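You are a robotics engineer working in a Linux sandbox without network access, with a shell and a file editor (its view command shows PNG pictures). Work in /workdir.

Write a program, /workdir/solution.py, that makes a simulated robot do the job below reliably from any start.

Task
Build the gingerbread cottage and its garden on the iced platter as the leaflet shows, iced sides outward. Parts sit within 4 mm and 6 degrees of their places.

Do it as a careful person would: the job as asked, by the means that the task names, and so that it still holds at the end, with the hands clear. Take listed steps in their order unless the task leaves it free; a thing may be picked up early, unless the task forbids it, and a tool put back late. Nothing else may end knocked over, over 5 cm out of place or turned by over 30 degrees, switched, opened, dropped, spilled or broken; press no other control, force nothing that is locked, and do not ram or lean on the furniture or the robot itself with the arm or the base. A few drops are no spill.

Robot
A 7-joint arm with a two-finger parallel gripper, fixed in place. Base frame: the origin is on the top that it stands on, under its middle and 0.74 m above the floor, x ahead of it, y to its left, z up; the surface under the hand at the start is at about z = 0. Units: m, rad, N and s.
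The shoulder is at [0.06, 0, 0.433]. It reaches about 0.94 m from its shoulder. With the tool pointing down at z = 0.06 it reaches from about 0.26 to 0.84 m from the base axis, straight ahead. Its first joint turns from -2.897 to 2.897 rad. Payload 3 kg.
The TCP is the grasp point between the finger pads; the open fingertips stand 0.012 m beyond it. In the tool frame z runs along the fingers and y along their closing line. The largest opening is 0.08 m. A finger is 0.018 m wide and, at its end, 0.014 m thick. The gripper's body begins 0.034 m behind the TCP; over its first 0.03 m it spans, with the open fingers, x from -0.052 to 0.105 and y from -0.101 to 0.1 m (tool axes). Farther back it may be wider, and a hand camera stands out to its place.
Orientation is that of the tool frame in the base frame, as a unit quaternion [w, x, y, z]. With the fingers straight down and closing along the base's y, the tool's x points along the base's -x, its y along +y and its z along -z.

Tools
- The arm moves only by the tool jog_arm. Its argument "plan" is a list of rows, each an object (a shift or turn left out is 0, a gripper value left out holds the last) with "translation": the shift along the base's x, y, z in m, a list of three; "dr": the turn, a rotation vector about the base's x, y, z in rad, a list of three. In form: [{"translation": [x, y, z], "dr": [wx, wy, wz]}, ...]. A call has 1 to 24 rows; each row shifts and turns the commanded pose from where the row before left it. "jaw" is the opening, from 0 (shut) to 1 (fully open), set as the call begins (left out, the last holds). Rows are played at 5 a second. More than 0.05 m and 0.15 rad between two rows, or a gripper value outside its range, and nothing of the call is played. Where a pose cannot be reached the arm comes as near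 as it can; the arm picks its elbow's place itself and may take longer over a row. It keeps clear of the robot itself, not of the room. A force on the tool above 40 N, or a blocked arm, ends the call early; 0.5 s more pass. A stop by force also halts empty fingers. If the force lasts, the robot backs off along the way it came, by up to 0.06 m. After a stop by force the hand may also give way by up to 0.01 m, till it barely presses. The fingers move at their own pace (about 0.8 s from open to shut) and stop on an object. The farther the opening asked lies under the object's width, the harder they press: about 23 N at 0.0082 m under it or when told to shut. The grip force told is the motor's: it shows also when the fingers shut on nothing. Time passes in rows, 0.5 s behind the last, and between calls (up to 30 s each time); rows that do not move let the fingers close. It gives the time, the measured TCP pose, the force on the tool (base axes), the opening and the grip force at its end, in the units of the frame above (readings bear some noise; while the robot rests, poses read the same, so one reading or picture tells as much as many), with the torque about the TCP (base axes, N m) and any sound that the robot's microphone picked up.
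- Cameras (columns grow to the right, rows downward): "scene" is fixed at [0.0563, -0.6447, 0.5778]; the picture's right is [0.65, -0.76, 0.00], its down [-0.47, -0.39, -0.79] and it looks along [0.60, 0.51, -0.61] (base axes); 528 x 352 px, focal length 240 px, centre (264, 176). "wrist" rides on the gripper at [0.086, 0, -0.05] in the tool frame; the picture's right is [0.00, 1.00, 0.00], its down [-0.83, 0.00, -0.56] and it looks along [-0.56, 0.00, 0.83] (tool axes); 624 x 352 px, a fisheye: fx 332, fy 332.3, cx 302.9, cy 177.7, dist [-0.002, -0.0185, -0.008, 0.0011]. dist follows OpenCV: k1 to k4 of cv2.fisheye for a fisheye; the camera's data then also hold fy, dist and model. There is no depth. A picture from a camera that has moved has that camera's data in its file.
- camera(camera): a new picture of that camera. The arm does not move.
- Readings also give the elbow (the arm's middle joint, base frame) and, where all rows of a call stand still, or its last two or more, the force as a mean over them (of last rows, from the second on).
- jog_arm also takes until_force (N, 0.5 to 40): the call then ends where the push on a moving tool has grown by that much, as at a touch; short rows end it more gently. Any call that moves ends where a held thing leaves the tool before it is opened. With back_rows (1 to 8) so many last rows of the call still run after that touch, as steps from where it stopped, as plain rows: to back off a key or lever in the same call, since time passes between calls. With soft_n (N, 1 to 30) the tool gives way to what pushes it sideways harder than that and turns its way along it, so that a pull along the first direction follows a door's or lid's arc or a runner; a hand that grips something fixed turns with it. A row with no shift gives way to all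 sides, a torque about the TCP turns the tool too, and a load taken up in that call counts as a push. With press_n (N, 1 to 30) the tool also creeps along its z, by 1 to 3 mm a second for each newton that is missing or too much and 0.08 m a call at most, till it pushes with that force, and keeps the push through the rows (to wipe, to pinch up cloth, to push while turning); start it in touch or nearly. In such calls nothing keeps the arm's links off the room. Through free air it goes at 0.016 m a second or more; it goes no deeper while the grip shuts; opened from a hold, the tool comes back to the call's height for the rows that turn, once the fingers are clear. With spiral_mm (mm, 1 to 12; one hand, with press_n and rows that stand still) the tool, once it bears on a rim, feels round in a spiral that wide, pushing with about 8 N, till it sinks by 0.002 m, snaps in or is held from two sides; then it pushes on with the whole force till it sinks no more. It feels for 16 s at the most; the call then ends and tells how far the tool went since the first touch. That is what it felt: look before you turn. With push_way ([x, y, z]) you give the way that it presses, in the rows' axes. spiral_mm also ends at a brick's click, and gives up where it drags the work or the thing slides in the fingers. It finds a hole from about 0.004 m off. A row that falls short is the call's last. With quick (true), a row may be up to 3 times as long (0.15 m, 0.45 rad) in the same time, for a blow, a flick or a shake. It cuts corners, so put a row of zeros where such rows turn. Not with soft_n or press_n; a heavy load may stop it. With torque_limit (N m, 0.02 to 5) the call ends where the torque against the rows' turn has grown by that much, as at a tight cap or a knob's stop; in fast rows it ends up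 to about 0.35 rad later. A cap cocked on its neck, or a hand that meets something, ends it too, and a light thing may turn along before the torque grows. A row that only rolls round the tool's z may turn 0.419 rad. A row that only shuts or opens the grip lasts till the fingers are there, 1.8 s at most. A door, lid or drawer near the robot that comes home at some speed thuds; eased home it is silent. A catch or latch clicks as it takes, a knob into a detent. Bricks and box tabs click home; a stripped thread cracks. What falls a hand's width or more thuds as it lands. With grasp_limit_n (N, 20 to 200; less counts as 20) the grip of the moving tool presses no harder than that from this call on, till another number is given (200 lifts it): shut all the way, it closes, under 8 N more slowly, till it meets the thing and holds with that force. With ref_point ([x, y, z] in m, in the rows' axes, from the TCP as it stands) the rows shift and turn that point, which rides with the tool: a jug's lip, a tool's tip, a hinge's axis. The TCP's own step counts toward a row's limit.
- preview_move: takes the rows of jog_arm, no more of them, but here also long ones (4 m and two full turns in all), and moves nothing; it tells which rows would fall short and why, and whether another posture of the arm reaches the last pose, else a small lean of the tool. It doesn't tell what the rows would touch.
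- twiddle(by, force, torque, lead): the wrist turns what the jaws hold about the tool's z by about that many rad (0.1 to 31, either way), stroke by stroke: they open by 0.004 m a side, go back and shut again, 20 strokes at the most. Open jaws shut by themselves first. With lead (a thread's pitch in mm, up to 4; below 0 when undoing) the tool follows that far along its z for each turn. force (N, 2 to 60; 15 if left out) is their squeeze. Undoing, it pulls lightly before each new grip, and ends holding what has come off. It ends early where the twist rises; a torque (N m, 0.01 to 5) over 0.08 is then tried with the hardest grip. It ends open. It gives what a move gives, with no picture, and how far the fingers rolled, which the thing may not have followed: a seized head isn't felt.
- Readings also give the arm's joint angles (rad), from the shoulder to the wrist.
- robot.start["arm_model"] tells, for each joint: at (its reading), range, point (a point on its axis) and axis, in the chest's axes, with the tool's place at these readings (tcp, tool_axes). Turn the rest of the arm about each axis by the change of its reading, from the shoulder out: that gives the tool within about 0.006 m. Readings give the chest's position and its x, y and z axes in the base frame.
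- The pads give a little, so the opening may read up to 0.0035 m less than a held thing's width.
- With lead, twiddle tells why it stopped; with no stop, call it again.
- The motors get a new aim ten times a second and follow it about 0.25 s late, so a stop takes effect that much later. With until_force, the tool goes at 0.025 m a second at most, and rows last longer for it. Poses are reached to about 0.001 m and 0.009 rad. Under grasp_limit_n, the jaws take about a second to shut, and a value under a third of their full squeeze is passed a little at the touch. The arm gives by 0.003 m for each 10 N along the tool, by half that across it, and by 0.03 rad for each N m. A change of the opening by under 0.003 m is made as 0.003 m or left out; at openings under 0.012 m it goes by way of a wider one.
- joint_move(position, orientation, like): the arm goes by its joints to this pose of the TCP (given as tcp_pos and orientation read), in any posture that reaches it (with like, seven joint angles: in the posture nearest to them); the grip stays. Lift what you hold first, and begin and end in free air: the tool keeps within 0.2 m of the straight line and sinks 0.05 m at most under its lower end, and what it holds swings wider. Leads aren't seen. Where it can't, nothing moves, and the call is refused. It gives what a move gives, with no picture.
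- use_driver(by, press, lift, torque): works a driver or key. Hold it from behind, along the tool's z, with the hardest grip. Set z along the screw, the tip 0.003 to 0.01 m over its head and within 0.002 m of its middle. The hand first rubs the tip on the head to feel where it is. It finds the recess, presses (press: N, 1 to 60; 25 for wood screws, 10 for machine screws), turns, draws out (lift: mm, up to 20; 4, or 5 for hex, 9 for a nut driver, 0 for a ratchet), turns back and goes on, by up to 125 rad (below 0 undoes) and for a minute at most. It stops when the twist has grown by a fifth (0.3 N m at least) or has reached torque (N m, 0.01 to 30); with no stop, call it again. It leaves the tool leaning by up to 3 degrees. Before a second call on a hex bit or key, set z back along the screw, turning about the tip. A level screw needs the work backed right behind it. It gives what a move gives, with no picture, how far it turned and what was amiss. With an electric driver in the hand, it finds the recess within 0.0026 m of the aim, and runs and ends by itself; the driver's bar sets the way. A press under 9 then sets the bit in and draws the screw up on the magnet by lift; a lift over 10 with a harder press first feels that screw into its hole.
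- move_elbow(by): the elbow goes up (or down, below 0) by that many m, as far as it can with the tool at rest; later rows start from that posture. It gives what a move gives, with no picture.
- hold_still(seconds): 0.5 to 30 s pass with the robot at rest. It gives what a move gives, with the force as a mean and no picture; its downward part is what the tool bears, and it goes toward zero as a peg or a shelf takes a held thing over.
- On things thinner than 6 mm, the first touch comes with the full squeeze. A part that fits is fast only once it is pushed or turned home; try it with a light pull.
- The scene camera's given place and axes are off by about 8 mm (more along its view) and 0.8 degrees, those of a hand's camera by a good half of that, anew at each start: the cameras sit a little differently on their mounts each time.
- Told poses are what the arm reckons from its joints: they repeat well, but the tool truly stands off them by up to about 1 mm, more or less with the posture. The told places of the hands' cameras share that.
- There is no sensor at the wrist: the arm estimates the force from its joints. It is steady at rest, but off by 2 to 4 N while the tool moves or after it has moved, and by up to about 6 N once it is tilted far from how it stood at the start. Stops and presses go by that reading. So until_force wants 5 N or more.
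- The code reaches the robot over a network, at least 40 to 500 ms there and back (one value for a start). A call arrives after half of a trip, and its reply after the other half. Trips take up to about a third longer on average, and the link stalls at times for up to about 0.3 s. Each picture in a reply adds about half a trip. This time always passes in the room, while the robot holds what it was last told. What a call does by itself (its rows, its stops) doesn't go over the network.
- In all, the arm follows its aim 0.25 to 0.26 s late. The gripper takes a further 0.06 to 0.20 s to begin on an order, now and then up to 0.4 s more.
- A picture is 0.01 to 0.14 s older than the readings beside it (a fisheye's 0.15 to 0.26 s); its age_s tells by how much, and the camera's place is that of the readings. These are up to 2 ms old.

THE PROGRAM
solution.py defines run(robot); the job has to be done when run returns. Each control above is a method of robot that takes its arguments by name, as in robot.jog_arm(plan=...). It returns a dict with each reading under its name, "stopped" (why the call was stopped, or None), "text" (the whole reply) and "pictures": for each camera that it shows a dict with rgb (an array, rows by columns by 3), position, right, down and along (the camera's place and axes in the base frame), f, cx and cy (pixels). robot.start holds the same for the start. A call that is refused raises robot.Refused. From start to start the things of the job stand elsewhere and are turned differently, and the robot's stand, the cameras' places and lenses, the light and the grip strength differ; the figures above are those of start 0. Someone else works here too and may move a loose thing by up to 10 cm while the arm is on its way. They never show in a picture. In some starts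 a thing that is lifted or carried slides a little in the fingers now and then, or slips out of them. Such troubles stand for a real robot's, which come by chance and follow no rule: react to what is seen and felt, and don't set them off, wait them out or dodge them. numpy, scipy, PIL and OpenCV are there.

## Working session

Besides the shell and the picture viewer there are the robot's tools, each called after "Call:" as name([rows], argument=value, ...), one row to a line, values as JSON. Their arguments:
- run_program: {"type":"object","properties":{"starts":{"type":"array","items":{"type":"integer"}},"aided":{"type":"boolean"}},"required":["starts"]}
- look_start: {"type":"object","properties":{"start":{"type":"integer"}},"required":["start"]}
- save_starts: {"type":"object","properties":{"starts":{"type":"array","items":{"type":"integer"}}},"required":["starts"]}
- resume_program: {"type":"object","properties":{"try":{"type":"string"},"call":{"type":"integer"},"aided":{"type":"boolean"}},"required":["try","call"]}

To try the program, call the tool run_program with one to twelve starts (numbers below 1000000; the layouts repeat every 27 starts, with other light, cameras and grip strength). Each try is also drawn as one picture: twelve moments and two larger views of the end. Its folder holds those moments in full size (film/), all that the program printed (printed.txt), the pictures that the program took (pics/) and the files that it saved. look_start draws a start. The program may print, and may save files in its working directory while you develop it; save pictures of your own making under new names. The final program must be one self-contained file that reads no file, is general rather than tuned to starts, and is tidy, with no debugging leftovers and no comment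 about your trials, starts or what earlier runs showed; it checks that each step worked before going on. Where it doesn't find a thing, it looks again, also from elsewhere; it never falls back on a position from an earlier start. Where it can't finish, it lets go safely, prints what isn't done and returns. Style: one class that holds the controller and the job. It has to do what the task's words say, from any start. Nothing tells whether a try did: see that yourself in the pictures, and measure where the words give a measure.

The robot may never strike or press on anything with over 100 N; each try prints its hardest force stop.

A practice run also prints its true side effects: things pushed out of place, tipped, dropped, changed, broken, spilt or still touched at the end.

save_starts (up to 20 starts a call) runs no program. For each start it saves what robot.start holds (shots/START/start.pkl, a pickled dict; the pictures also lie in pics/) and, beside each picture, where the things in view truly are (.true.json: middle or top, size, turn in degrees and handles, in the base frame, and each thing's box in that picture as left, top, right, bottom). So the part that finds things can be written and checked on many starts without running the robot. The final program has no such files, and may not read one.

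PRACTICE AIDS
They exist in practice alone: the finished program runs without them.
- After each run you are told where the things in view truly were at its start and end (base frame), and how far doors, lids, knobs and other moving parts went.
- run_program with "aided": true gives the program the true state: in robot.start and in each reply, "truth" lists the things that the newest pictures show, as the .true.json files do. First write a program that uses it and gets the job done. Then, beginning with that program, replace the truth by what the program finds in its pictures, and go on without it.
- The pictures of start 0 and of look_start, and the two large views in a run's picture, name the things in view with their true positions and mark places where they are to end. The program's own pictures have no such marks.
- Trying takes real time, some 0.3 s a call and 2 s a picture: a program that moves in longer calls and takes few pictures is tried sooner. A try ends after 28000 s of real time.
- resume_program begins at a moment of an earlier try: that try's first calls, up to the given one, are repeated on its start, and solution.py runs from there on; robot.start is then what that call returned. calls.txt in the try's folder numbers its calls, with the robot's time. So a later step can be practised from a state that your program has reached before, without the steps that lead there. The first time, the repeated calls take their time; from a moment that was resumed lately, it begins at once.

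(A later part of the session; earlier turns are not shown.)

```bash
cd /workdir; ls; ls src; wc -l src/*.py; cat src/mk.sh; sed -n 1,260p src/d_class.py
```

```text
dev
m_scene.png
m_wrist.png
pics
runs
shots
solution.py
src
src_v1
src_v2
src_v3
src_v4
src_v5
start0
tab.py
tab2.py
v.png
v2.png
a_head.py
b_cam.py
c_kit.py
c_search.py
d_class.py
e_dev.py
e_run.py
mk.sh
x0.py
x1.py
x2.py
x3.py
x4.py
x5.py
x6.py
x7.py
x8.py
x9.py
xx.py
   234 src/a_head.py
   182 src/b_cam.py
    95 src/c_kit.py
   144 src/c_search.py
   713 src/d_class.py
    73 src/e_dev.py
     4 src/e_run.py
    10 src/x0.py
    21 src/x1.py
    43 src/x2.py
    54 src/x3.py
    46 src/x4.py
     9 src/x5.py
    39 src/x6.py
    33 src/x7.py
    18 src/x8.py
    34 src/x9.py
    44 src/xx.py
  1796 total
cd /workdir/src; cat a_head.py b_cam.py c_kit.py c_search.py d_class.py > ../dev/lib.py; cat ../dev/lib.py ${1:-e_dev.py} $2 > ../solution.py; python3 -c "import ast;ast.parse(open('/workdir/solution.py').read())"


# ---------------------------------------------------------------- the controller and the job

class Dropped(Exception):
    """The held part has left the fingers."""


class Stuck(Exception):
    """A move or a grip did not work out; the step may be tried again."""


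FIXED = np.zeros(6)
LOOSE = np.array([4, 4, 4, 0.07, 0.07, 0.07])
TRIES = 18  # actions that one step of the leaflet may take
COMFORT = 520.0  # distance from the shoulder's axis at which the hand turns most freely


def slack_of(part, upright):
    return LOOSE * (1, 1, 0.02 if upright and KINDS[part.name].rack else 1, not upright, not upright, 1)


class CottageBuilder:
    def __init__(self, robot):
        self.robot = robot
        self.rng = np.random.default_rng(0)
        self.mount = np.eye(4)  # the hand camera's true pose in its told frame
        self.offset = np.zeros(3)  # from the tool's told place to where the camera's told place puts it
        self.arm_error = np.eye(4)  # takes the told pose of the tool to its true one, hereabouts
        self.platter = self.leaflet = self.held = self.board_colour = None
        self.furniture, self.racks, self.parts = [], [], []
        start, model = robot.start, robot.start["arm_model"]
        chest = frame(*np.array(start["chest position"]) * 1000)
        chest[:3, :3] = np.array(start["chest axes"]).T
        self.home_joints, self.limits = np.array(model["at"]), np.array(model["range"])
        self.pivots = carry_points(chest, np.array(model["point"]) * 1000)
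        self.axes = unit(np.array(model["axis"]) @ chest[:3, :3].T)
        self.crosses = np.array([np.cross(np.eye(3), axis) for axis in self.axes])
        self.home_tool = frame(*np.array(model["tcp"]) * 1000)
        self.home_tool[:3, :3] = np.array(model["tool_axes"]).T
        self.home_tool = chest @ self.home_tool
        self.note(start)
        self.camera_to_tool = inv(make_view(start["pictures"]["wrist"], self.mount).told) @ self.told

    # ------------------------------------------------------------ the arm's geometry

    def forward(self, joints):
        """The tool's pose, and a point on and the direction of each joint's axis."""
        angles = (joints - self.home_joints)[:, None, None]
        turns = np.eye(3) + np.sin(angles) * self.crosses + (1 - np.cos(angles)) * self.crosses @ self.crosses
        link, points, axes = np.eye(4), np.empty((7, 3)), np.empty((7, 3))
        for i in range(7):
            points[i], axes[i] = link[:3, :3] @ self.pivots[i] + link[:3, 3], link[:3, :3] @ self.axes[i]
            link[:3, :3] = link[:3, :3] @ turns[i]
            link[:3, 3] = points[i] - link[:3, :3] @ self.pivots[i]
        return link @ self.home_tool, points, axes

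    def inverse(self, pose, joints):
        """Joint angles near the given ones for a pose, and how far they keep from their limits (rad)."""
        low, high = self.limits.T
        for count in range(60):
            tool, points, axes = self.forward(joints)
            error = np.r_[(pose[:3, 3] - tool[:3, 3]) / 1000, 0.3 * cv2.Rodrigues(pose[:3, :3] @ tool[:3, :3].T)[0].ravel()]
            jacobian = np.r_[np.cross(axes, tool[:3, 3] - points).T / 1000, 0.3 * axes.T]
            pseudo = jacobian.T @ inv(jacobian @ jacobian.T + 1e-4 * np.eye(6))
            ease = -0.6 * ((2 * joints - low - high) / (high - low)) ** 7 - 0.1 * joints * (np.arange(7) == 2)
            step = pseudo @ error + (ease - pseudo @ jacobian @ ease) * (count < 50)
            if abs(step).max() < 1e-3:
                break
            joints = np.clip(joints + step * min(1, 0.4 / abs(step).max()), low, high)
        elbow_bend = joints[3] - 0.47
        return joints, min((joints - low).min(), (high - joints).min(), elbow_bend) if norm(error) < 1e-3 else -1

    def posture(self, pose):
        heading = np.arctan2(pose[1, 3], pose[0, 3] - self.pivots[0, 0])
        return max((self.inverse(pose, np.array([heading, 0.3, 0, 2, 0, 0.8, roll])) for roll in (-2.6, -0.8, 1)),
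                   key=lambda found: found[1])

    def reachable(self, pose, spare=0.08):
        joints, margin = self.posture(pose)
        return margin > spare and self.arm_room(joints) > 5

    # ------------------------------------------------------------ keeping clear

    def scenery(self, without=None):
        return self.furniture + self.racks + [p for p in self.parts if p.found and p is not self.held and p is not without]

    def obstacles(self, without=None):
        return self.scenery(without) + ([self.leaflet] if self.leaflet else [])

    def room(self, tool, enough, opening=None, without=None):
        """How far the hand at that pose, with what it holds, is from everything else (up to enough)."""
        movers = [Record(shape=fingers(round(min(80, opening or self.opening))), pose=tool), Record(shape=PALM, pose=tool)]
        if self.held:
            movers.append(Record(shape=self.held.shape, pose=tool @ self.held.in_hand))
        return clearance(movers, self.obstacles(without), enough)

    def arm_room(self, joints):
        points = self.forward(joints)[1]
        links = [Record(shape=ARM_LINK, pose=frame(*(points[5] + (points[3] - points[5]) * k))) for k in (0, 0.25, 0.5)]
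        return clearance(links, self.obstacles(), 20)

    def route(self, start, goal, spin=0.0):
        """Poses from start to goal, turning by about spin, and no higher than it takes to clear everything."""
        swing = Rotation.from_rotvec(turn_between(start, goal))
        yaw = 2 * np.arctan2(*swing.as_quat()[2:])
        yaw += 2 * np.pi * np.round((spin - yaw) / (2 * np.pi))
        lean = (Rotation.from_rotvec(-yaw * UP) * swing).as_rotvec()
        count = int(max(1, np.ceil(max(norm(goal[:2, 3] - start[:2, 3]) / 15, abs(yaw) / 0.12, norm(lean) / 0.1))))
        margin = 9 if self.held else 12
        poses = []
        for share in np.linspace(0, 1, count + 1):
            pose = twist(np.r_[0, 0, 0, share * yaw * UP]) @ twist(np.r_[0, 0, 0, share * lean]) @ start
            pose[:3, 3] = np.r_[(start + share * (goal - start))[:2, 3], min(start[2, 3], goal[2, 3])]
            while (room := self.room(pose, margin)) < margin:
                pose[2, 3] += max(3, margin - room)
            poses.append(pose)
        heights = ndimage.maximum_filter1d([pose[2, 3] for pose in poses], 3)
        heights[0], heights[-1] = max(heights[0], start[2, 3]), max(heights[-1], goal[2, 3])
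        heights = np.minimum(np.maximum.accumulate(heights), np.maximum.accumulate(heights[::-1])[::-1])
        for pose, height in zip(poses, heights):
            pose[2, 3] = height
        return poses + [goal]

    # ------------------------------------------------------------ moving

    def note(self, reply):
        self.aim = self.told = frame(*np.array(reply["tcp_pos"]) * 1000 + self.offset)
        self.told[:3, :3] = Rotation.from_quat(np.roll(reply["orientation"], -1)).as_matrix()
        self.joints, self.opening, self.squeeze = np.array(reply["joint angles"]), reply["opening"] * 1000, reply["gripper_force"]

    @property
    def tool(self):
        return self.arm_error @ self.told

    def grips(self, hold):
        return max(0.45 * hold.width, hold.width - 8) < self.opening < hold.width + 3.5 and self.squeeze > 0.8

    def act(self, control, **arguments):
        """Runs a control of the robot; tells whether it ran to its end."""
        try:
            reply = control(**arguments)
        except self.robot.Refused as refusal:
            raise Stuck(str(refusal)) from refusal
        self.note(reply)
        if self.held and (not self.grips(self.held.grip) or "left the tool" in (reply["stopped"] or "")):
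            self.held.pose, self.held.found, self.held = self.tool @ self.held.in_hand, False, None
            raise Dropped("it slipped from the fingers")
        return not reply["stopped"]

    def follow(self, poses, step=40, **options):
        """Takes the tool through the poses at up to step mm a row; tells whether nothing stopped it."""
        rows, aim = [], self.aim
        for pose in poses:
            pose = inv(self.arm_error) @ pose
            move = motion(aim, pose)
            if abs(move).max() > 1e-6:
                count = int(np.ceil(max(norm(move[:3]) / step, norm(move[3:]) / min(0.14, step / 100))))
                rows += [{"translation": list(move[:3] / count / 1000), "dr": list(move[3:] / count)}] * count
            aim = pose
        rows += [{}] * (1 if rows else 3)
        if not all(self.act(self.robot.jog_arm, plan=rows[i:i + 24], **options) for i in range(0, len(rows), 24)):
            return False
        distance, angle = gap(self.told, aim)
        if distance < 1.5 and angle < 0.8:  # the joints' own play is not worth chasing in full
            self.aim = twist(0.6 * motion(self.told, aim), self.told[:3, 3]) @ self.told
        return True

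    def set_jaws(self, opening):
        if abs(min(opening, 80) - self.opening) > 3:
            self.follow([], jaw=min(1.0, opening / 80))

    def slide_to(self, goal, spin=0.0):
        self.follow(self.route(self.tool, goal, spin), 20 if self.held else 40)
        distance, angle = gap(self.tool, goal)
        return distance < 5 and angle < 3

    def perch(self, pose, joints, height):
        """A pose well above the given one that the same posture reaches, and its joint angles."""
        pose = shifted(pose, UP * max(0, height - pose[2, 3]))
        outward = pose[:2, 3] - self.pivots[0, :2]
        for radius in np.linspace(max(norm(outward), 330), COMFORT, 12):
            pose[:2, 3] = self.pivots[0, :2] + unit(outward) * radius
            found, margin = self.inverse(pose, joints)
            if margin > 0.06:
                break
        return pose, found

    def hop(self, joints, splits=3):
        """Goes to these joint angles, in shorter moves where a long one is refused."""
        pose = self.forward(joints)[0]
        try:
            self.act(self.robot.joint_move, position=list(pose[:3, 3] / 1000), like=list(joints),
                     orientation=list(np.roll(Rotation.from_matrix(pose[:3, :3]).as_quat(), 1)))
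        except Stuck:
            if not splits:
                raise
            self.hop((self.joints + joints) / 2, splits - 1)
            self.hop(joints, splits - 1)

    def swing_to(self, goal, joints):
        """Goes up, changes the arm's posture by its joints and comes down at the goal."""
        for count, height in product((2, 3, 5), range(230, 520, 55)):
            (start, first), (_, last) = self.perch(self.tool, self.joints, height), self.perch(goal, joints, height)
            stops = [self.perch(self.forward(angles)[0], angles, height)[1] for angles in np.linspace(first, last, count)[1:-1]] + [last]
            if all(self.room(self.forward(angles)[0], 35) >= 35
                   for leg in zip([first] + stops, stops) for angles in np.linspace(*leg, 13)):
                if gap(self.tool, start)[0] > 5:
                    self.slide_to(start)
                for stop in stops:
                    self.hop(stop)
                break
        return self.slide_to(goal)

    def joints_for(self, goal):
        """Joint angles for a pose: near the present ones, unless another posture has much more to spare."""
        (joints, margin), (near, near_margin) = self.posture(goal), self.inverse(goal, self.joints)
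        return near if near_margin > min(0.25, margin - 0.05) else joints

    def travel(self, goal):
        """Takes the hand to a pose in free air."""
        joints = self.joints_for(goal)
        change = joints - self.joints
        if (self.held or abs(change).max() < 0.8) and self.slide_to(goal, change[0] + change[2] - change[6]):
            return
        if not self.swing_to(goal, joints):
            raise Stuck("the hand did not get to where it should")

    # ------------------------------------------------------------ looking

    def look(self):
        view = make_view(self.robot.camera(camera="wrist")["pictures"]["wrist"], self.mount)
        view.fingers, view.hand, view.to_tool = fingers(round(self.opening)), self.told, inv(view.pose) @ self.told
        return view if self.board_colour is None else classify(view, self.board_colour)

    def look_from(self, eye, target):
        """A picture of target from eye, or from as near to it as the arm gets."""
        outward = eye[:2] - self.pivots[0, :2]
        for pull in np.linspace(0, 1, 9):
            at = eye + np.r_[unit(outward) * (COMFORT - norm(outward)), 60] * pull
            along, options = unit(target - at), []
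            for heading in np.radians([0, 90, 180, 270]):
                right = unit(np.cross(self.platter.pose[:3, :2] @ [np.cos(heading), np.sin(heading)], along))
                camera = frame(*at)
                camera[:3, :3] = np.array([right, np.cross(along, right), along]).T
                tool = camera @ self.camera_to_tool
                if tool[2, 2] < -0.72 and self.room(tool, 25) >= 25 and self.reachable(tool, 0.2):
                    options.append(tool)
            if options:
                with suppress(Stuck):
                    self.travel(min(options, key=lambda tool: norm(self.joints_for(tool) - self.joints)))
                break
        return self.look()

    def on_platter(self, *point):
        return carry_points(self.platter.pose, point)

    def find_platter(self):
        """Looks down from several places till the platter's beads show."""
        self.follow([shifted(self.tool, UP * max(0, 400 - self.tool[2, 3]))], jaw=0.3)
```

```bash
cd /workdir; sed -n 260,500p src/d_class.py
```

```text
        self.follow([shifted(self.tool, UP * max(0, 400 - self.tool[2, 3]))], jaw=0.3)
        for radius, heading in product((500, 380, 620), (10, 45, -25, 80, -60)):
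            self.travel(frame(yaw=heading) @ frame(radius, 0, 420, pitch=205))
            view = self.look()
            score, pose = spot_platter(view)
            if score > 0.35:
                colour = board_colour_in(view, pose)
                found = Record(shape=platter(), pose=pose)
                fit([classify(view, colour)], [(found, [8, 8, 8, 0.01, 0.01, 0.03])], [], (8, 5, 3, 2), (0, 0))
                if found.share > 0.4 and found.matched > 150:
                    self.platter, self.board_colour = found, colour
                    return
        raise Stuck("the iced platter was not found")

    def calibrate(self):
        """Finds how the camera sits on the hand, and the platter's exact pose, from views all round it."""
        rough = self.platter.pose
        rough = frame(*rough[:2, 3], 0, np.degrees(np.arctan2(rough[1, 0], rough[0, 0])))
        self.furniture = [self.platter, Record(shape=shape([box((-120, 200), (-390, 390), (0, BOARD_TOP), BOARD, 8)]), pose=rough),
                          Record(shape=shape([box((-600, 210), (-600, 600), (-40, 0), OTHER, 50)]), pose=rough)]
        self.leaflet = Record(shape=LEAFLET_ROOM, pose=rough)
        beads, sightings, views = BEADS[::7], [], []
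        for heading, lean, distance in ((0, 15, 270), (-90, 40, 220), (90, 40, 220), (180, 15, 220), (180, 45, 230)):
            camera = rough @ frame(10, 0, PLATTER_TOP, heading) @ frame(pitch=-lean) @ frame(z=distance, yaw=90, roll=180)
            if not self.reachable(camera @ self.camera_to_tool):
                continue
            self.travel(camera @ self.camera_to_tool)
            view, seen = self.look(), Record(shape=self.platter.shape, pose=rough)
            fit([view], [(seen, [8, 8, 8, 0.02, 0.02, 0.02])], [], (20, 14, 10, 6, 4, 3, 2, 2), (0, 0))
            if seen.share > 0.55:
                views.append(view)
                sightings.append(carry_points(inv(view.told) @ seen.pose, beads))
        if len(views) < 3:
            raise Stuck("the platter was not seen well enough")

        def misfit(x):
            where = carry_points(rough @ twist(x[6:]), beads)
            return np.concatenate([(carry_points(view.told @ twist(x[:6]), seen) - where).ravel() / 2.5
                                   for view, seen in zip(views, sightings)]
                                  + [x / [5, 5, 5, 0.01, 0.01, 0.01, 50, 50, 0.5, 0.002, 0.002, 1]])

        x = least_squares(misfit, np.zeros(12), x_scale=np.repeat([1, 0.005, 1, 0.005], 3)).x
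        self.mount = twist(x[:6])
        for body in self.furniture:
            body.pose = rough @ twist(x[6:])
        rows = np.concatenate([np.c_[view.hand[:3, :3], np.eye(3)] for view in views] + [0.3 * np.eye(6)[3:]])
        apart = np.concatenate([(view.told - view.hand)[:3, 3] for view in views] + [np.zeros(3)])
        self.offset = np.linalg.lstsq(rows, apart, rcond=None)[0][3:]
        self.aim = self.told = shifted(self.told, self.offset)
        for view in views:
            view.pose = view.told @ self.mount
            view.to_tool = inv(view.pose) @ shifted(view.hand, self.offset)
        self.board_colour = board_colour_in(views[0], self.platter.pose)
        return [classify(view, self.board_colour) for view in views]

    def views_round(self, x, y, turn=0):
        """Pictures of a spot (in the platter's frame) from above and from four sides."""
        target = self.on_platter(x, y, 30)
        eyes = [frame(x, y, 0, turn) @ [dx, dy, z, 1] for dx, dy, z in
                ((-150, -60, 310), (-40, 130, 300), (0, 0, 340), (50, -130, 300), (160, 50, 280))]
        return [self.look_from(self.on_platter(*eye[:3]), target) for eye in eyes]

    def best_match(self, candidates, views, upright):
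        """Fits (part, pose) candidates to the views; gives the part that matches best its pose, and returns it."""
        fits = []
        for part, part.pose in candidates:
            rack = [Record(shape=KINDS[part.name].rack, pose=part.pose)] if upright and KINDS[part.name].rack else []
            fit(views, [(part, slack_of(part, upright))], self.scenery(part) + rack, (8, 6, 4, 3, 2), (0, 0))
            fits.append((part.matched * part.share, part, part.share, part.pose))
        _, part, part.share, part.pose = max(fits, key=lambda found: found[0])
        return part

    def recognise(self, views, upright):
        """Gives the parts that are not yet found the poses in which the views show them."""
        corner, size = (frame(-125, -395), (330, 790, 145)) if upright else (frame(-230, -500), (460, 1000, 180))
        hull = carve(views, self.scenery(), self.leaflet, self.platter.pose @ corner, size)
        for body in self.scenery()[len(self.furniture):]:
            erase(hull, body, 3)
        tried, guesses, fresh = {name: [] for name in KINDS}, {}, []
        while kinds := {part.name: part for part in self.parts if not part.found and len(tried[part.name]) < 7}:
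            guesses = {name: guesses.get(name) or seek(name, hull, upright, self.rng, tried[name]) for name in kinds}
            name = max(kinds, key=lambda n: (guesses[n][0] - 0.2) * KINDS[n].shape.radius ** 0.5)
            best, pose = guesses.pop(name)
            if best < 0.25:
                break
            poses = [pose]
            while len(poses) < (2 if upright else 6) and (
                    rival := seek(name, hull, upright, self.rng, tried[name] + poses))[0] > 0.7 * best:
                poses.append(rival[1])
            alike = [part for part in kinds.values() if KINDS[part.name].rack is KINDS[name].rack and upright] or [kinds[name]]
            part = self.best_match(product(alike, poses), views, upright)
            part.found = part.share > 0.33 and part.matched > 60
            if part.found:
                fresh.append(part)
                erase(hull, part, 9)
                guesses = {name: (score, pose) for name, (score, pose) in guesses.items() if pose is not None
                           and norm(carry_points(pose, KINDS[name].shape.centre) - centre_of(part)) > 70}
            else:
                tried[name] += poses + [pose]
        return self.confirm(fresh, views, upright)

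    def confirm(self, fresh, views, upright):
        """Adjusts the views and freshly found parts to each other; keeps those that then match, each the right way round."""
        racks = {part: Record(shape=KINDS[part.name].rack, pose=part.pose) for part in fresh if upright and KINDS[part.name].rack}
        known = [self.platter] + [part for part in self.parts if part.found and part not in fresh]
        fit(views, [(body, FIXED) for body in known] + [(part, slack_of(part, upright)) for part in fresh],
            self.furniture[1:] + self.racks + list(racks.values()), drift=(1.0, 0.003))
        for part in fresh:
            part.found, part.views = part.share > 0.42, []
            if part.found and part in racks:
                racks[part].pose = part.pose
                self.racks.append(racks[part])
        fresh = [part for part in fresh if part.found]
        for first, second in combinations(fresh, 2):
            if {first.name, second.name} in LOOK_ALIKES:
                self.tell_apart(first, second, views)
        for part in fresh:
            if part.name == "candy stick":
                part.pose = rolled_upright(part)
            if not KINDS[part.name].two_faced and iced_side(part, views, self.scenery()) < 0:
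                part.pose = part.pose @ frame(yaw=180)
            if part.home is None:
                part.home = part.pose
        return fresh

    def tell_apart(self, first, second, views):
        """Lets two parts of like outline change places if the board shows through them so."""
        vote = 0
        for view in views:
            shown = []
            for _ in range(2):
                shown.append(render(view, self.scenery() + [hand_in(view)])[2] == BOARD)
                first.pose, second.pose = second.pose, first.pose
            covered = view.like[BOARD][::2, ::2] - 0.5
            vote += covered[shown[0]].sum() - covered[shown[1]].sum()
        if vote > 0:
            first.pose, second.pose = second.pose, first.pose

    def survey(self, views):
        """Finds every part of the kit on the board."""
        self.parts = [Record(name=name, shape=sort.shape, pose=None, found=False, place=None, home=None, grip=None, views=[])
                      for name, sort in KINDS.items() for _ in range(sort.count)]
        for turn in (0, 90):
            views = views + self.views_round(40, 280, turn) + self.views_round(40, -280, turn)
            for upright in (True, True, False)[:3 if turn else 2]:
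                self.recognise(views, upright)
                if all(part.found for part in self.parts):
                    return

    def review(self, views):
        """Holds all known parts against the views; notes those that have gone or left their places."""
        known = [part for part in self.parts if part.found]
        before = [part.pose for part in known]
        fit(views, [(self.platter, FIXED)] + [(part, LOOSE) for part in known], self.furniture[1:] + self.racks, (8, 5, 3, 2))
        for part, pose in zip(known, before):
            part.found = part.share > 0.35 or part.expected < 100
            if part.expected < 100 or gap(pose, part.pose, part.shape.centre)[0] < 2:
                part.pose = pose
            else:
                part.views = []
        for part in [part for part in known if part.place]:
            if not (part.found and self.sits(part, part.place)) or KINDS[part.name].rack is HOLDER:
                with suppress(Stuck):
                    self.inspect(part)
            if not (part.found and self.sits(part, part.place)):
                part.place = None

    def find_again(self, part):
        """Searches for a part round where it was last, and then all over the board."""
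        self.follow([shifted(self.tool, UP * max(0, 200 - self.tool[2, 3]))], 10)
        self.set_jaws(25)
        last = (0, 0) if part.pose is None else carry_points(inv(self.platter.pose), centre_of(part))[:2]
        views = []
        for (x, y), turn in [(last, 0), (last, 90), ((40, 0), 0), ((40, 280), 0), ((40, -280), 0)]:
            views += self.views_round(x, y, turn)
            self.recognise(views, False)
            self.review(views)
            if part.found:
                return
        raise Stuck(f"the {part.name} was not found")

    def register(self, views, part=None):
        """Learns the arm's error hereabouts from the platter and what stands on it; with part, measures that too."""
        anchors = [self.platter] + [p for p in self.parts if p.place and p is not part]
        others = [body for body in self.scenery(part) if not any(body is anchor for anchor in anchors)]
        if self.held:
            others.append(Record(shape=self.held.shape, pose=self.told @ self.held.in_hand))
        fit(views, [(body, FIXED) for body in anchors] + ([(part, LOOSE)] if part else []), others,
            (12, 8, 5, 3, 2, 2) if part else (6, 4, 3, 2))
        self.arm_error = views[-1].pose @ inv(views[-1].told @ self.mount)

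    def locate(self, part, views):
        """Fits a part's pose to new views and to those taken since it was last touched."""
        before = part.pose
        part.views += views
        self.register(part.views, part)
        if part.share < 0.7:
            leans = [before @ frame(z=7, pitch=pitch, roll=roll) @ frame(z=-7) for pitch, roll in product((-11, 0, 11), repeat=2)]
            self.best_match(product([part], [part.pose] + leans), part.views, False)
            self.register(part.views, part)
        fit(views, [(part, FIXED)], self.scenery(part), ())
        part.found = part.share > 0.37
        if not part.found:
            part.pose, part.place, part.views = before, None, []
            raise Stuck(f"the {part.name} is not where it was")
        if self.hole_of(part) is not None:
            self.true_up(part)

    def hole_of(self, part):
        """The middle of the floor of the hole that a lollipop stands in, or None."""
        floors = [self.on_platter(*spot, PLATTER_TOP) for spot in GUMDROPS] + [r.pose[:3, 3] for r in self.racks if r.shape is HOLDER]
        if KINDS[part.name].rack is HOLDER and part.pose[2, 2] > 0.95:
            return next((floor for floor in floors if norm(floor - part.pose[:3, 3]) < 6), None)

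    def true_up(self, part):
        """Sharpens a lollipop's pose: it balances plumb till it is touched, and then rests against its hole's rim."""
        floor, head = self.hole_of(part), carry_points(part.pose, HEAD * UP)
        off = (head - floor) * (1, 1, 0)
        plumb = part.grip is None and part.pose[2, 2] > np.cos(np.radians(4.5))
        axis = UP if plumb else unit(head - floor - RIM * UP - unit(off) * min(norm(off), PLAY))
        part.pose = twist(np.r_[0, 0, 0, np.cross(part.pose[:3, 2], axis)], head) @ part.pose
        part.pose[2, 3] = floor[2]

    def inspect(self, part):
        """Measures a part's pose from above."""
        face, foot = part.pose[:3, 0] * (1 if part.pose[2, 0] > -0.3 else -1), part.pose[:3, 1]
        eyes = [centre_of(part) + 185 * unit(UP + out * face + along * foot) for out, along in ((0.45, -0.45), (0.45, 0.45), (-0.3, 0))]
        self.locate(part, [self.look_from(eye, centre_of(part)) for eye in eyes])

    def measure(self, part, hold):
        """Measures a part's pose from both sides of where the hand takes it."""
        views = []
        for side in sorted((-55, 55), key=lambda y: gap(self.tool, part.pose @ hold.pose @ frame(y=y))[0]):
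            for back, rise in ((55, 0), (55, 30), (80, 40), (60, 80), (100, 80)):
                pose = shifted(part.pose @ hold.pose @ frame(y=side, z=-back), UP * rise)
                if self.room(pose, 12) >= 12 and self.reachable(pose):
                    self.travel(pose)
                    views.append(self.look())
                    break
            else:
                views.append(self.look_from(centre_of(part) + 200 * UP + side * (part.pose @ hold.pose)[:3, 1], centre_of(part)))
```

```bash
cd /workdir; sed -n 500,760p src/d_class.py
```

```text
                views.append(self.look_from(centre_of(part) + 200 * UP + side * (part.pose @ hold.pose)[:3, 1], centre_of(part)))
        self.locate(part, views)

    # ------------------------------------------------------------ picking and placing

    def can_hold(self, part, pose, hold, opening):
        """Whether the hand, that far open, gets to and away from the part at that pose."""
        tool = pose @ hold.pose
        return (tool[2, 2] < -0.3 and self.room(tool, 1, opening, part) > -0.5
                and all(self.room(tool @ frame(z=-back), 2, opening, part) > 0.5 for back in (15, 35))
                and self.reachable(tool) and self.reachable(tool @ frame(z=-35), 0.03))

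    def holds(self, part, pose):
        return [hold for hold in KINDS[part.name].grips if self.can_hold(part, pose, hold, hold.width + 12)]

    def transfer(self, part, start, holds, goals):
        """The most upright of the grips that takes a part from start to one of the goals, and that goal; or None."""
        options = sorted(product(holds, goals), key=lambda option: (
            not option[0].by_faces, round((option[1].pose @ option[0].pose)[2, 2] + (start @ option[0].pose)[2, 2], 1)))
        return next(((hold, goal) for hold, goal in options if self.can_hold(part, goal.pose, hold, hold.width + 8)), None)

    def goals(self, part, target):
        turn = self.platter.pose[:3, :3]
        return [place(part.name, self.platter.pose @ target.pose @ frame(yaw=yaw), target.depth, turn @ target.way, target.above)
                for yaw in (0, 180)[:1 + KINDS[part.name].two_faced]]

    def rests(self, part):
        """The ways in which a part can stand in the free racks, or else lie where it was found."""
        if not KINDS[part.name].rack:
            yield place(part.name, part.home, 5)
        taken = [centre_of(p)[:2] for p in self.parts if p.found and p is not part]
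        free = [rack for rack in self.racks if rack.shape is KINDS[part.name].rack
                and all(norm(spot - rack.pose[:2, 3]) > 30 for spot in taken)]
        for rack, roll, yaw in product(sorted(free, key=lambda rack: gap(rack.pose, part.pose)[0]), KINDS[part.name].rolls, (0, 180)):
            corners = carry_points(frame(roll=roll), part.shape.corners)
            seat = frame(0, -(corners[:, 1].min() + corners[:, 1].max()) / 2, -corners[:, 2].min(), roll=roll)
            yield place(part.name, rack.pose @ frame(yaw=yaw) @ seat, rack.shape.high[2])

    def beds(self, part):
        """Level spots on the board, the platter or empty racks where a part can lie flat, the nearer ones first."""
        eye = self.on_platter(0, 0, 1e4)
        rays = unit(self.on_platter(*product(range(-190, 205, 3), range(-460, 460, 3), [0])) - eye)
        ground = eye + rays * cast(eye, rays, self.obstacles(part))[0][:, None]
        flat = frame(pitch=-90 * np.sign(part.pose[2, 0])) @ frame(*-part.shape.cloud.mean(0))
        spots = [self.platter.pose @ frame(*spot) for spot in product(range(-80, 161, 20), range(-330, 331, 30), [0], range(0, 360, 30))]
        compass = [[1, 1, 0, -1, -1, -1, 0, 1], [0, 1, 1, 1, 0, -1, -1, -1]]
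        for spot in sorted(spots, key=lambda spot: norm(spot[:3, 3] - centre_of(part)) + self.rng.uniform(0, 150)):
            near = ground[(abs(ground[:, :2] - spot[:2, 3]) < part.shape.radius).all(1)]
            under = near[depth_inside(part.shape.solids, carry_points(inv(spot @ flat), near) * (0, 1, 1)) > -3]
            top = under[:, 2].max()
            if top < 40 and ((under[under[:, 2] > top - 2.5, :2] - spot[:2, 3]) @ compass).max(0).min() > 10:
                yield place(part.name, shifted(spot @ flat, UP * (top + 4 - spot[2, 3])), 3)

    def plan(self, part, goals):
        """A grip and where to take the part with it: to a goal, or else to a rack or a clear spot for a better grip."""
        holds = self.holds(part, part.pose)
        if found := self.transfer(part, part.pose, holds, goals):
            return found
        rests = [rest for rest in self.rests(part) if self.transfer(part, rest.pose, self.holds(part, rest.pose), goals)]
        if found := self.transfer(part, part.pose, holds, rests):
            return found
        onward = [hold for hold in KINDS[part.name].grips if not hold.by_faces and self.transfer(part, part.pose, [hold], goals + rests)]
        for bed in self.beds(part) if holds and onward else ():
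            if any(all(self.can_hold(part, shifted(bed.pose, off), hold, hold.width + 12) for off in product((4, -4), (4, -4), [0]))
                   for hold in onward) and (found := self.transfer(part, part.pose, holds, [bed])):
                return found
        raise Stuck(f"no grip takes the {part.name} to its place")

    def pick(self, part, hold):
        tool = part.pose @ hold.pose
        wide = self.room(tool, 2, hold.width + 18, part) > 1
        self.set_jaws(hold.width + (18 if wide else 12))
        self.travel(tool @ frame(z=-35))
        self.follow([tool], 5, until_force=10)
        if gap(self.tool, tool)[0] < 3:
            self.follow([], jaw=0, grasp_limit_n=20)
        part.views = []
        if not self.grips(hold):
            self.let_go(part, hold)
            raise Stuck(f"the fingers did not close on the {part.name}")
        off = inv(self.tool) @ part.pose @ hold.pose
        part.in_hand = frame(off[0, 3], 0, off[2, 3], pitch=np.degrees(np.arctan2(off[0, 2], off[2, 2]))) @ inv(hold.pose)
        part.grip, part.place, part.taken_from, self.held = hold, None, part.pose, part
        if self.hole_of(part) is not None:
            self.follow([shifted(self.tool, part.pose[:3, 2] * 18)], 3)
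        lift = 6
        while lift < 100 and clearance([Record(shape=part.shape, pose=shifted(part.pose, UP * lift))], self.obstacles(), 5) < 5:
            lift += 2
        self.follow([shifted(tool, UP * lift)], 5)

    def let_go(self, part, hold):
        """Opens as far as there is room, so that the fingers do not drag the part, and draws back."""
        self.held = None
        openings = [min(80, hold.width + extra) for extra in ((26, 20, 14, 8) if KINDS[part.name].rack is HOLDER else (8,))]
        self.follow([], jaw=next((wide for wide in openings if self.room(self.tool, 2, wide, part) > 1), openings[-1]) / 80)
        self.follow([self.tool @ frame(z=-35)], 8)

    def put(self, part, goal):
        """Lowers the held part into the goal and lets go of it; tells whether it went home."""
        landing = goal.pose @ frame(*goal.above)
        across = landing[:3, 0]
        first, second = (np.cross(goal.way, across), across)[::1 if part.grip.by_faces else -1]
        first = landing[:3, 1] if goal.above.any() else first

        def tool(height, nudge=0.0):
            return shifted(landing, goal.way * height + nudge) @ inv(part.in_hand)

        self.travel(tool(goal.depth + 11))
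        self.register([self.look()])
        height = goal.depth + 3
        for nudge in [first * k for k in (0, 1.2, -1.2, 2.4, -2.4)] + [second * k for k in (1.2, -1.2)]:
            self.follow([tool(height, nudge)], 5)
            if height < 20 or self.follow([tool(10, nudge)], 3, until_force=10):
                self.follow([tool(0, nudge)], 2, until_force=10)
            height = (self.tool - tool(0))[:3, 3] @ goal.way
            if height < 2.5:
                break
            height += 4
            self.follow([tool(height, nudge)], 2)
        else:
            self.follow([tool(height), tool(goal.depth + 11)], 4)
            return False
        if goal.above.any():
            self.follow([goal.pose @ inv(part.in_hand)], 1, until_force=6)
        part.pose = self.tool @ part.in_hand
        self.let_go(part, part.grip)
        return True

    def put_back(self, part):
        """Sets the held part down in its rack, or where it was taken from if the hand does not get there so."""
        homes = sorted((part.home, part.home @ frame(yaw=180)), key=lambda pose: gap(pose, part.taken_from)[1])
        home = next((pose for pose in homes if self.can_hold(part, pose, part.grip, part.grip.width + 8)), part.taken_from)
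        self.travel(shifted(home, UP * 35) @ inv(part.in_hand))
        self.follow([home @ inv(part.in_hand)], 2, until_force=8)
        part.pose = self.tool @ part.in_hand
        self.let_go(part, part.grip)

    # ------------------------------------------------------------ the job

    def nearest_goal(self, part, target):
        return min(self.goals(part, target), key=lambda goal: gap(part.pose, goal.pose)[1])

    def sits(self, part, target):
        distance, angle = gap(part.pose, self.nearest_goal(part, target).pose, part.shape.centre)
        upright = KINDS[part.name].rack is not HOLDER or part.pose[2, 2] > np.cos(np.radians(2.2))
        return distance < 3 and angle < 4.5 and upright

    def in_the_way(self, part, target):
        """The uppermost other part that bars the way to one of the leaflet's places, if any."""
        goal = self.goals(part, target)[0]
        path = [Record(shape=part.shape, pose=shifted(goal.pose, goal.way * height)) for height in (6, 20, 45)]
        barring = [other for other in self.parts if other is not part and clearance(path, [other], 0) < -2.5]
        return max(barring, key=lambda other: centre_of(other)[2], default=None)

    def move(self, part, goals):
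        hold, goal = self.plan(part, goals)
        self.measure(part, hold)
        self.pick(part, hold)
        if not self.put(part, goal):
            raise Stuck(f"the {part.name} does not go home")

    def advance(self, target):
        """Does the next thing that one of the leaflet's steps needs, and looks at what came of it."""
        if self.held:
            self.put_back(self.held)
        for part in self.parts:
            if not part.found:
                self.find_again(part)
                return
        spot = self.on_platter(*target.pose[:3, 3])
        part = min((p for p in self.parts if p.name == target.name and not p.place),
                   key=lambda p: (norm(p.pose[:3, 3] - spot) > 30, gap(p.pose, p.home)[0] < 10, norm(centre_of(p)[:2])))
        if not self.sits(part, target):
            if other := self.in_the_way(part, target):
                self.move(other, list(self.rests(other)))
                self.inspect(other)
                return
            self.move(part, self.goals(part, target))
        self.inspect(part)
        if self.sits(part, target):
            part.place, part.views = target, []

    def open_steps(self):
        return [target for target in LEAFLET if not any(part.place is target for part in self.parts)]

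    def assemble(self):
        """Works through the leaflet's steps, always at the first one that is open, and checks the whole at the end."""
        tries, reason = Counter(), "it does not stay there"
        while steps := self.open_steps():
            tries[steps[0]] += 1
            if tries[steps[0]] > TRIES:
                raise Stuck(f"the {steps[0].name} did not get to its place: {reason}")
            try:
                self.advance(steps[0])
                if not self.open_steps():
                    self.set_jaws(25)
                    self.review(self.views_round(0, 0))
            except (Dropped, Stuck) as trouble:
                reason = trouble

    def build(self):
        try:
            self.find_platter()
            self.survey(self.calibrate())
            self.assemble()
        except Stuck as trouble:
            print("Stopped:", trouble)
        with suppress(Dropped, Stuck):
            if self.held:
                self.put_back(self.held)
        with suppress(Dropped, Stuck):
            self.follow([shifted(self.tool, UP * max(0, 260 - self.tool[2, 3]))], 10)
        if self.open_steps():
            print("Not in place:", ", ".join(target.name for target in self.open_steps()))
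```

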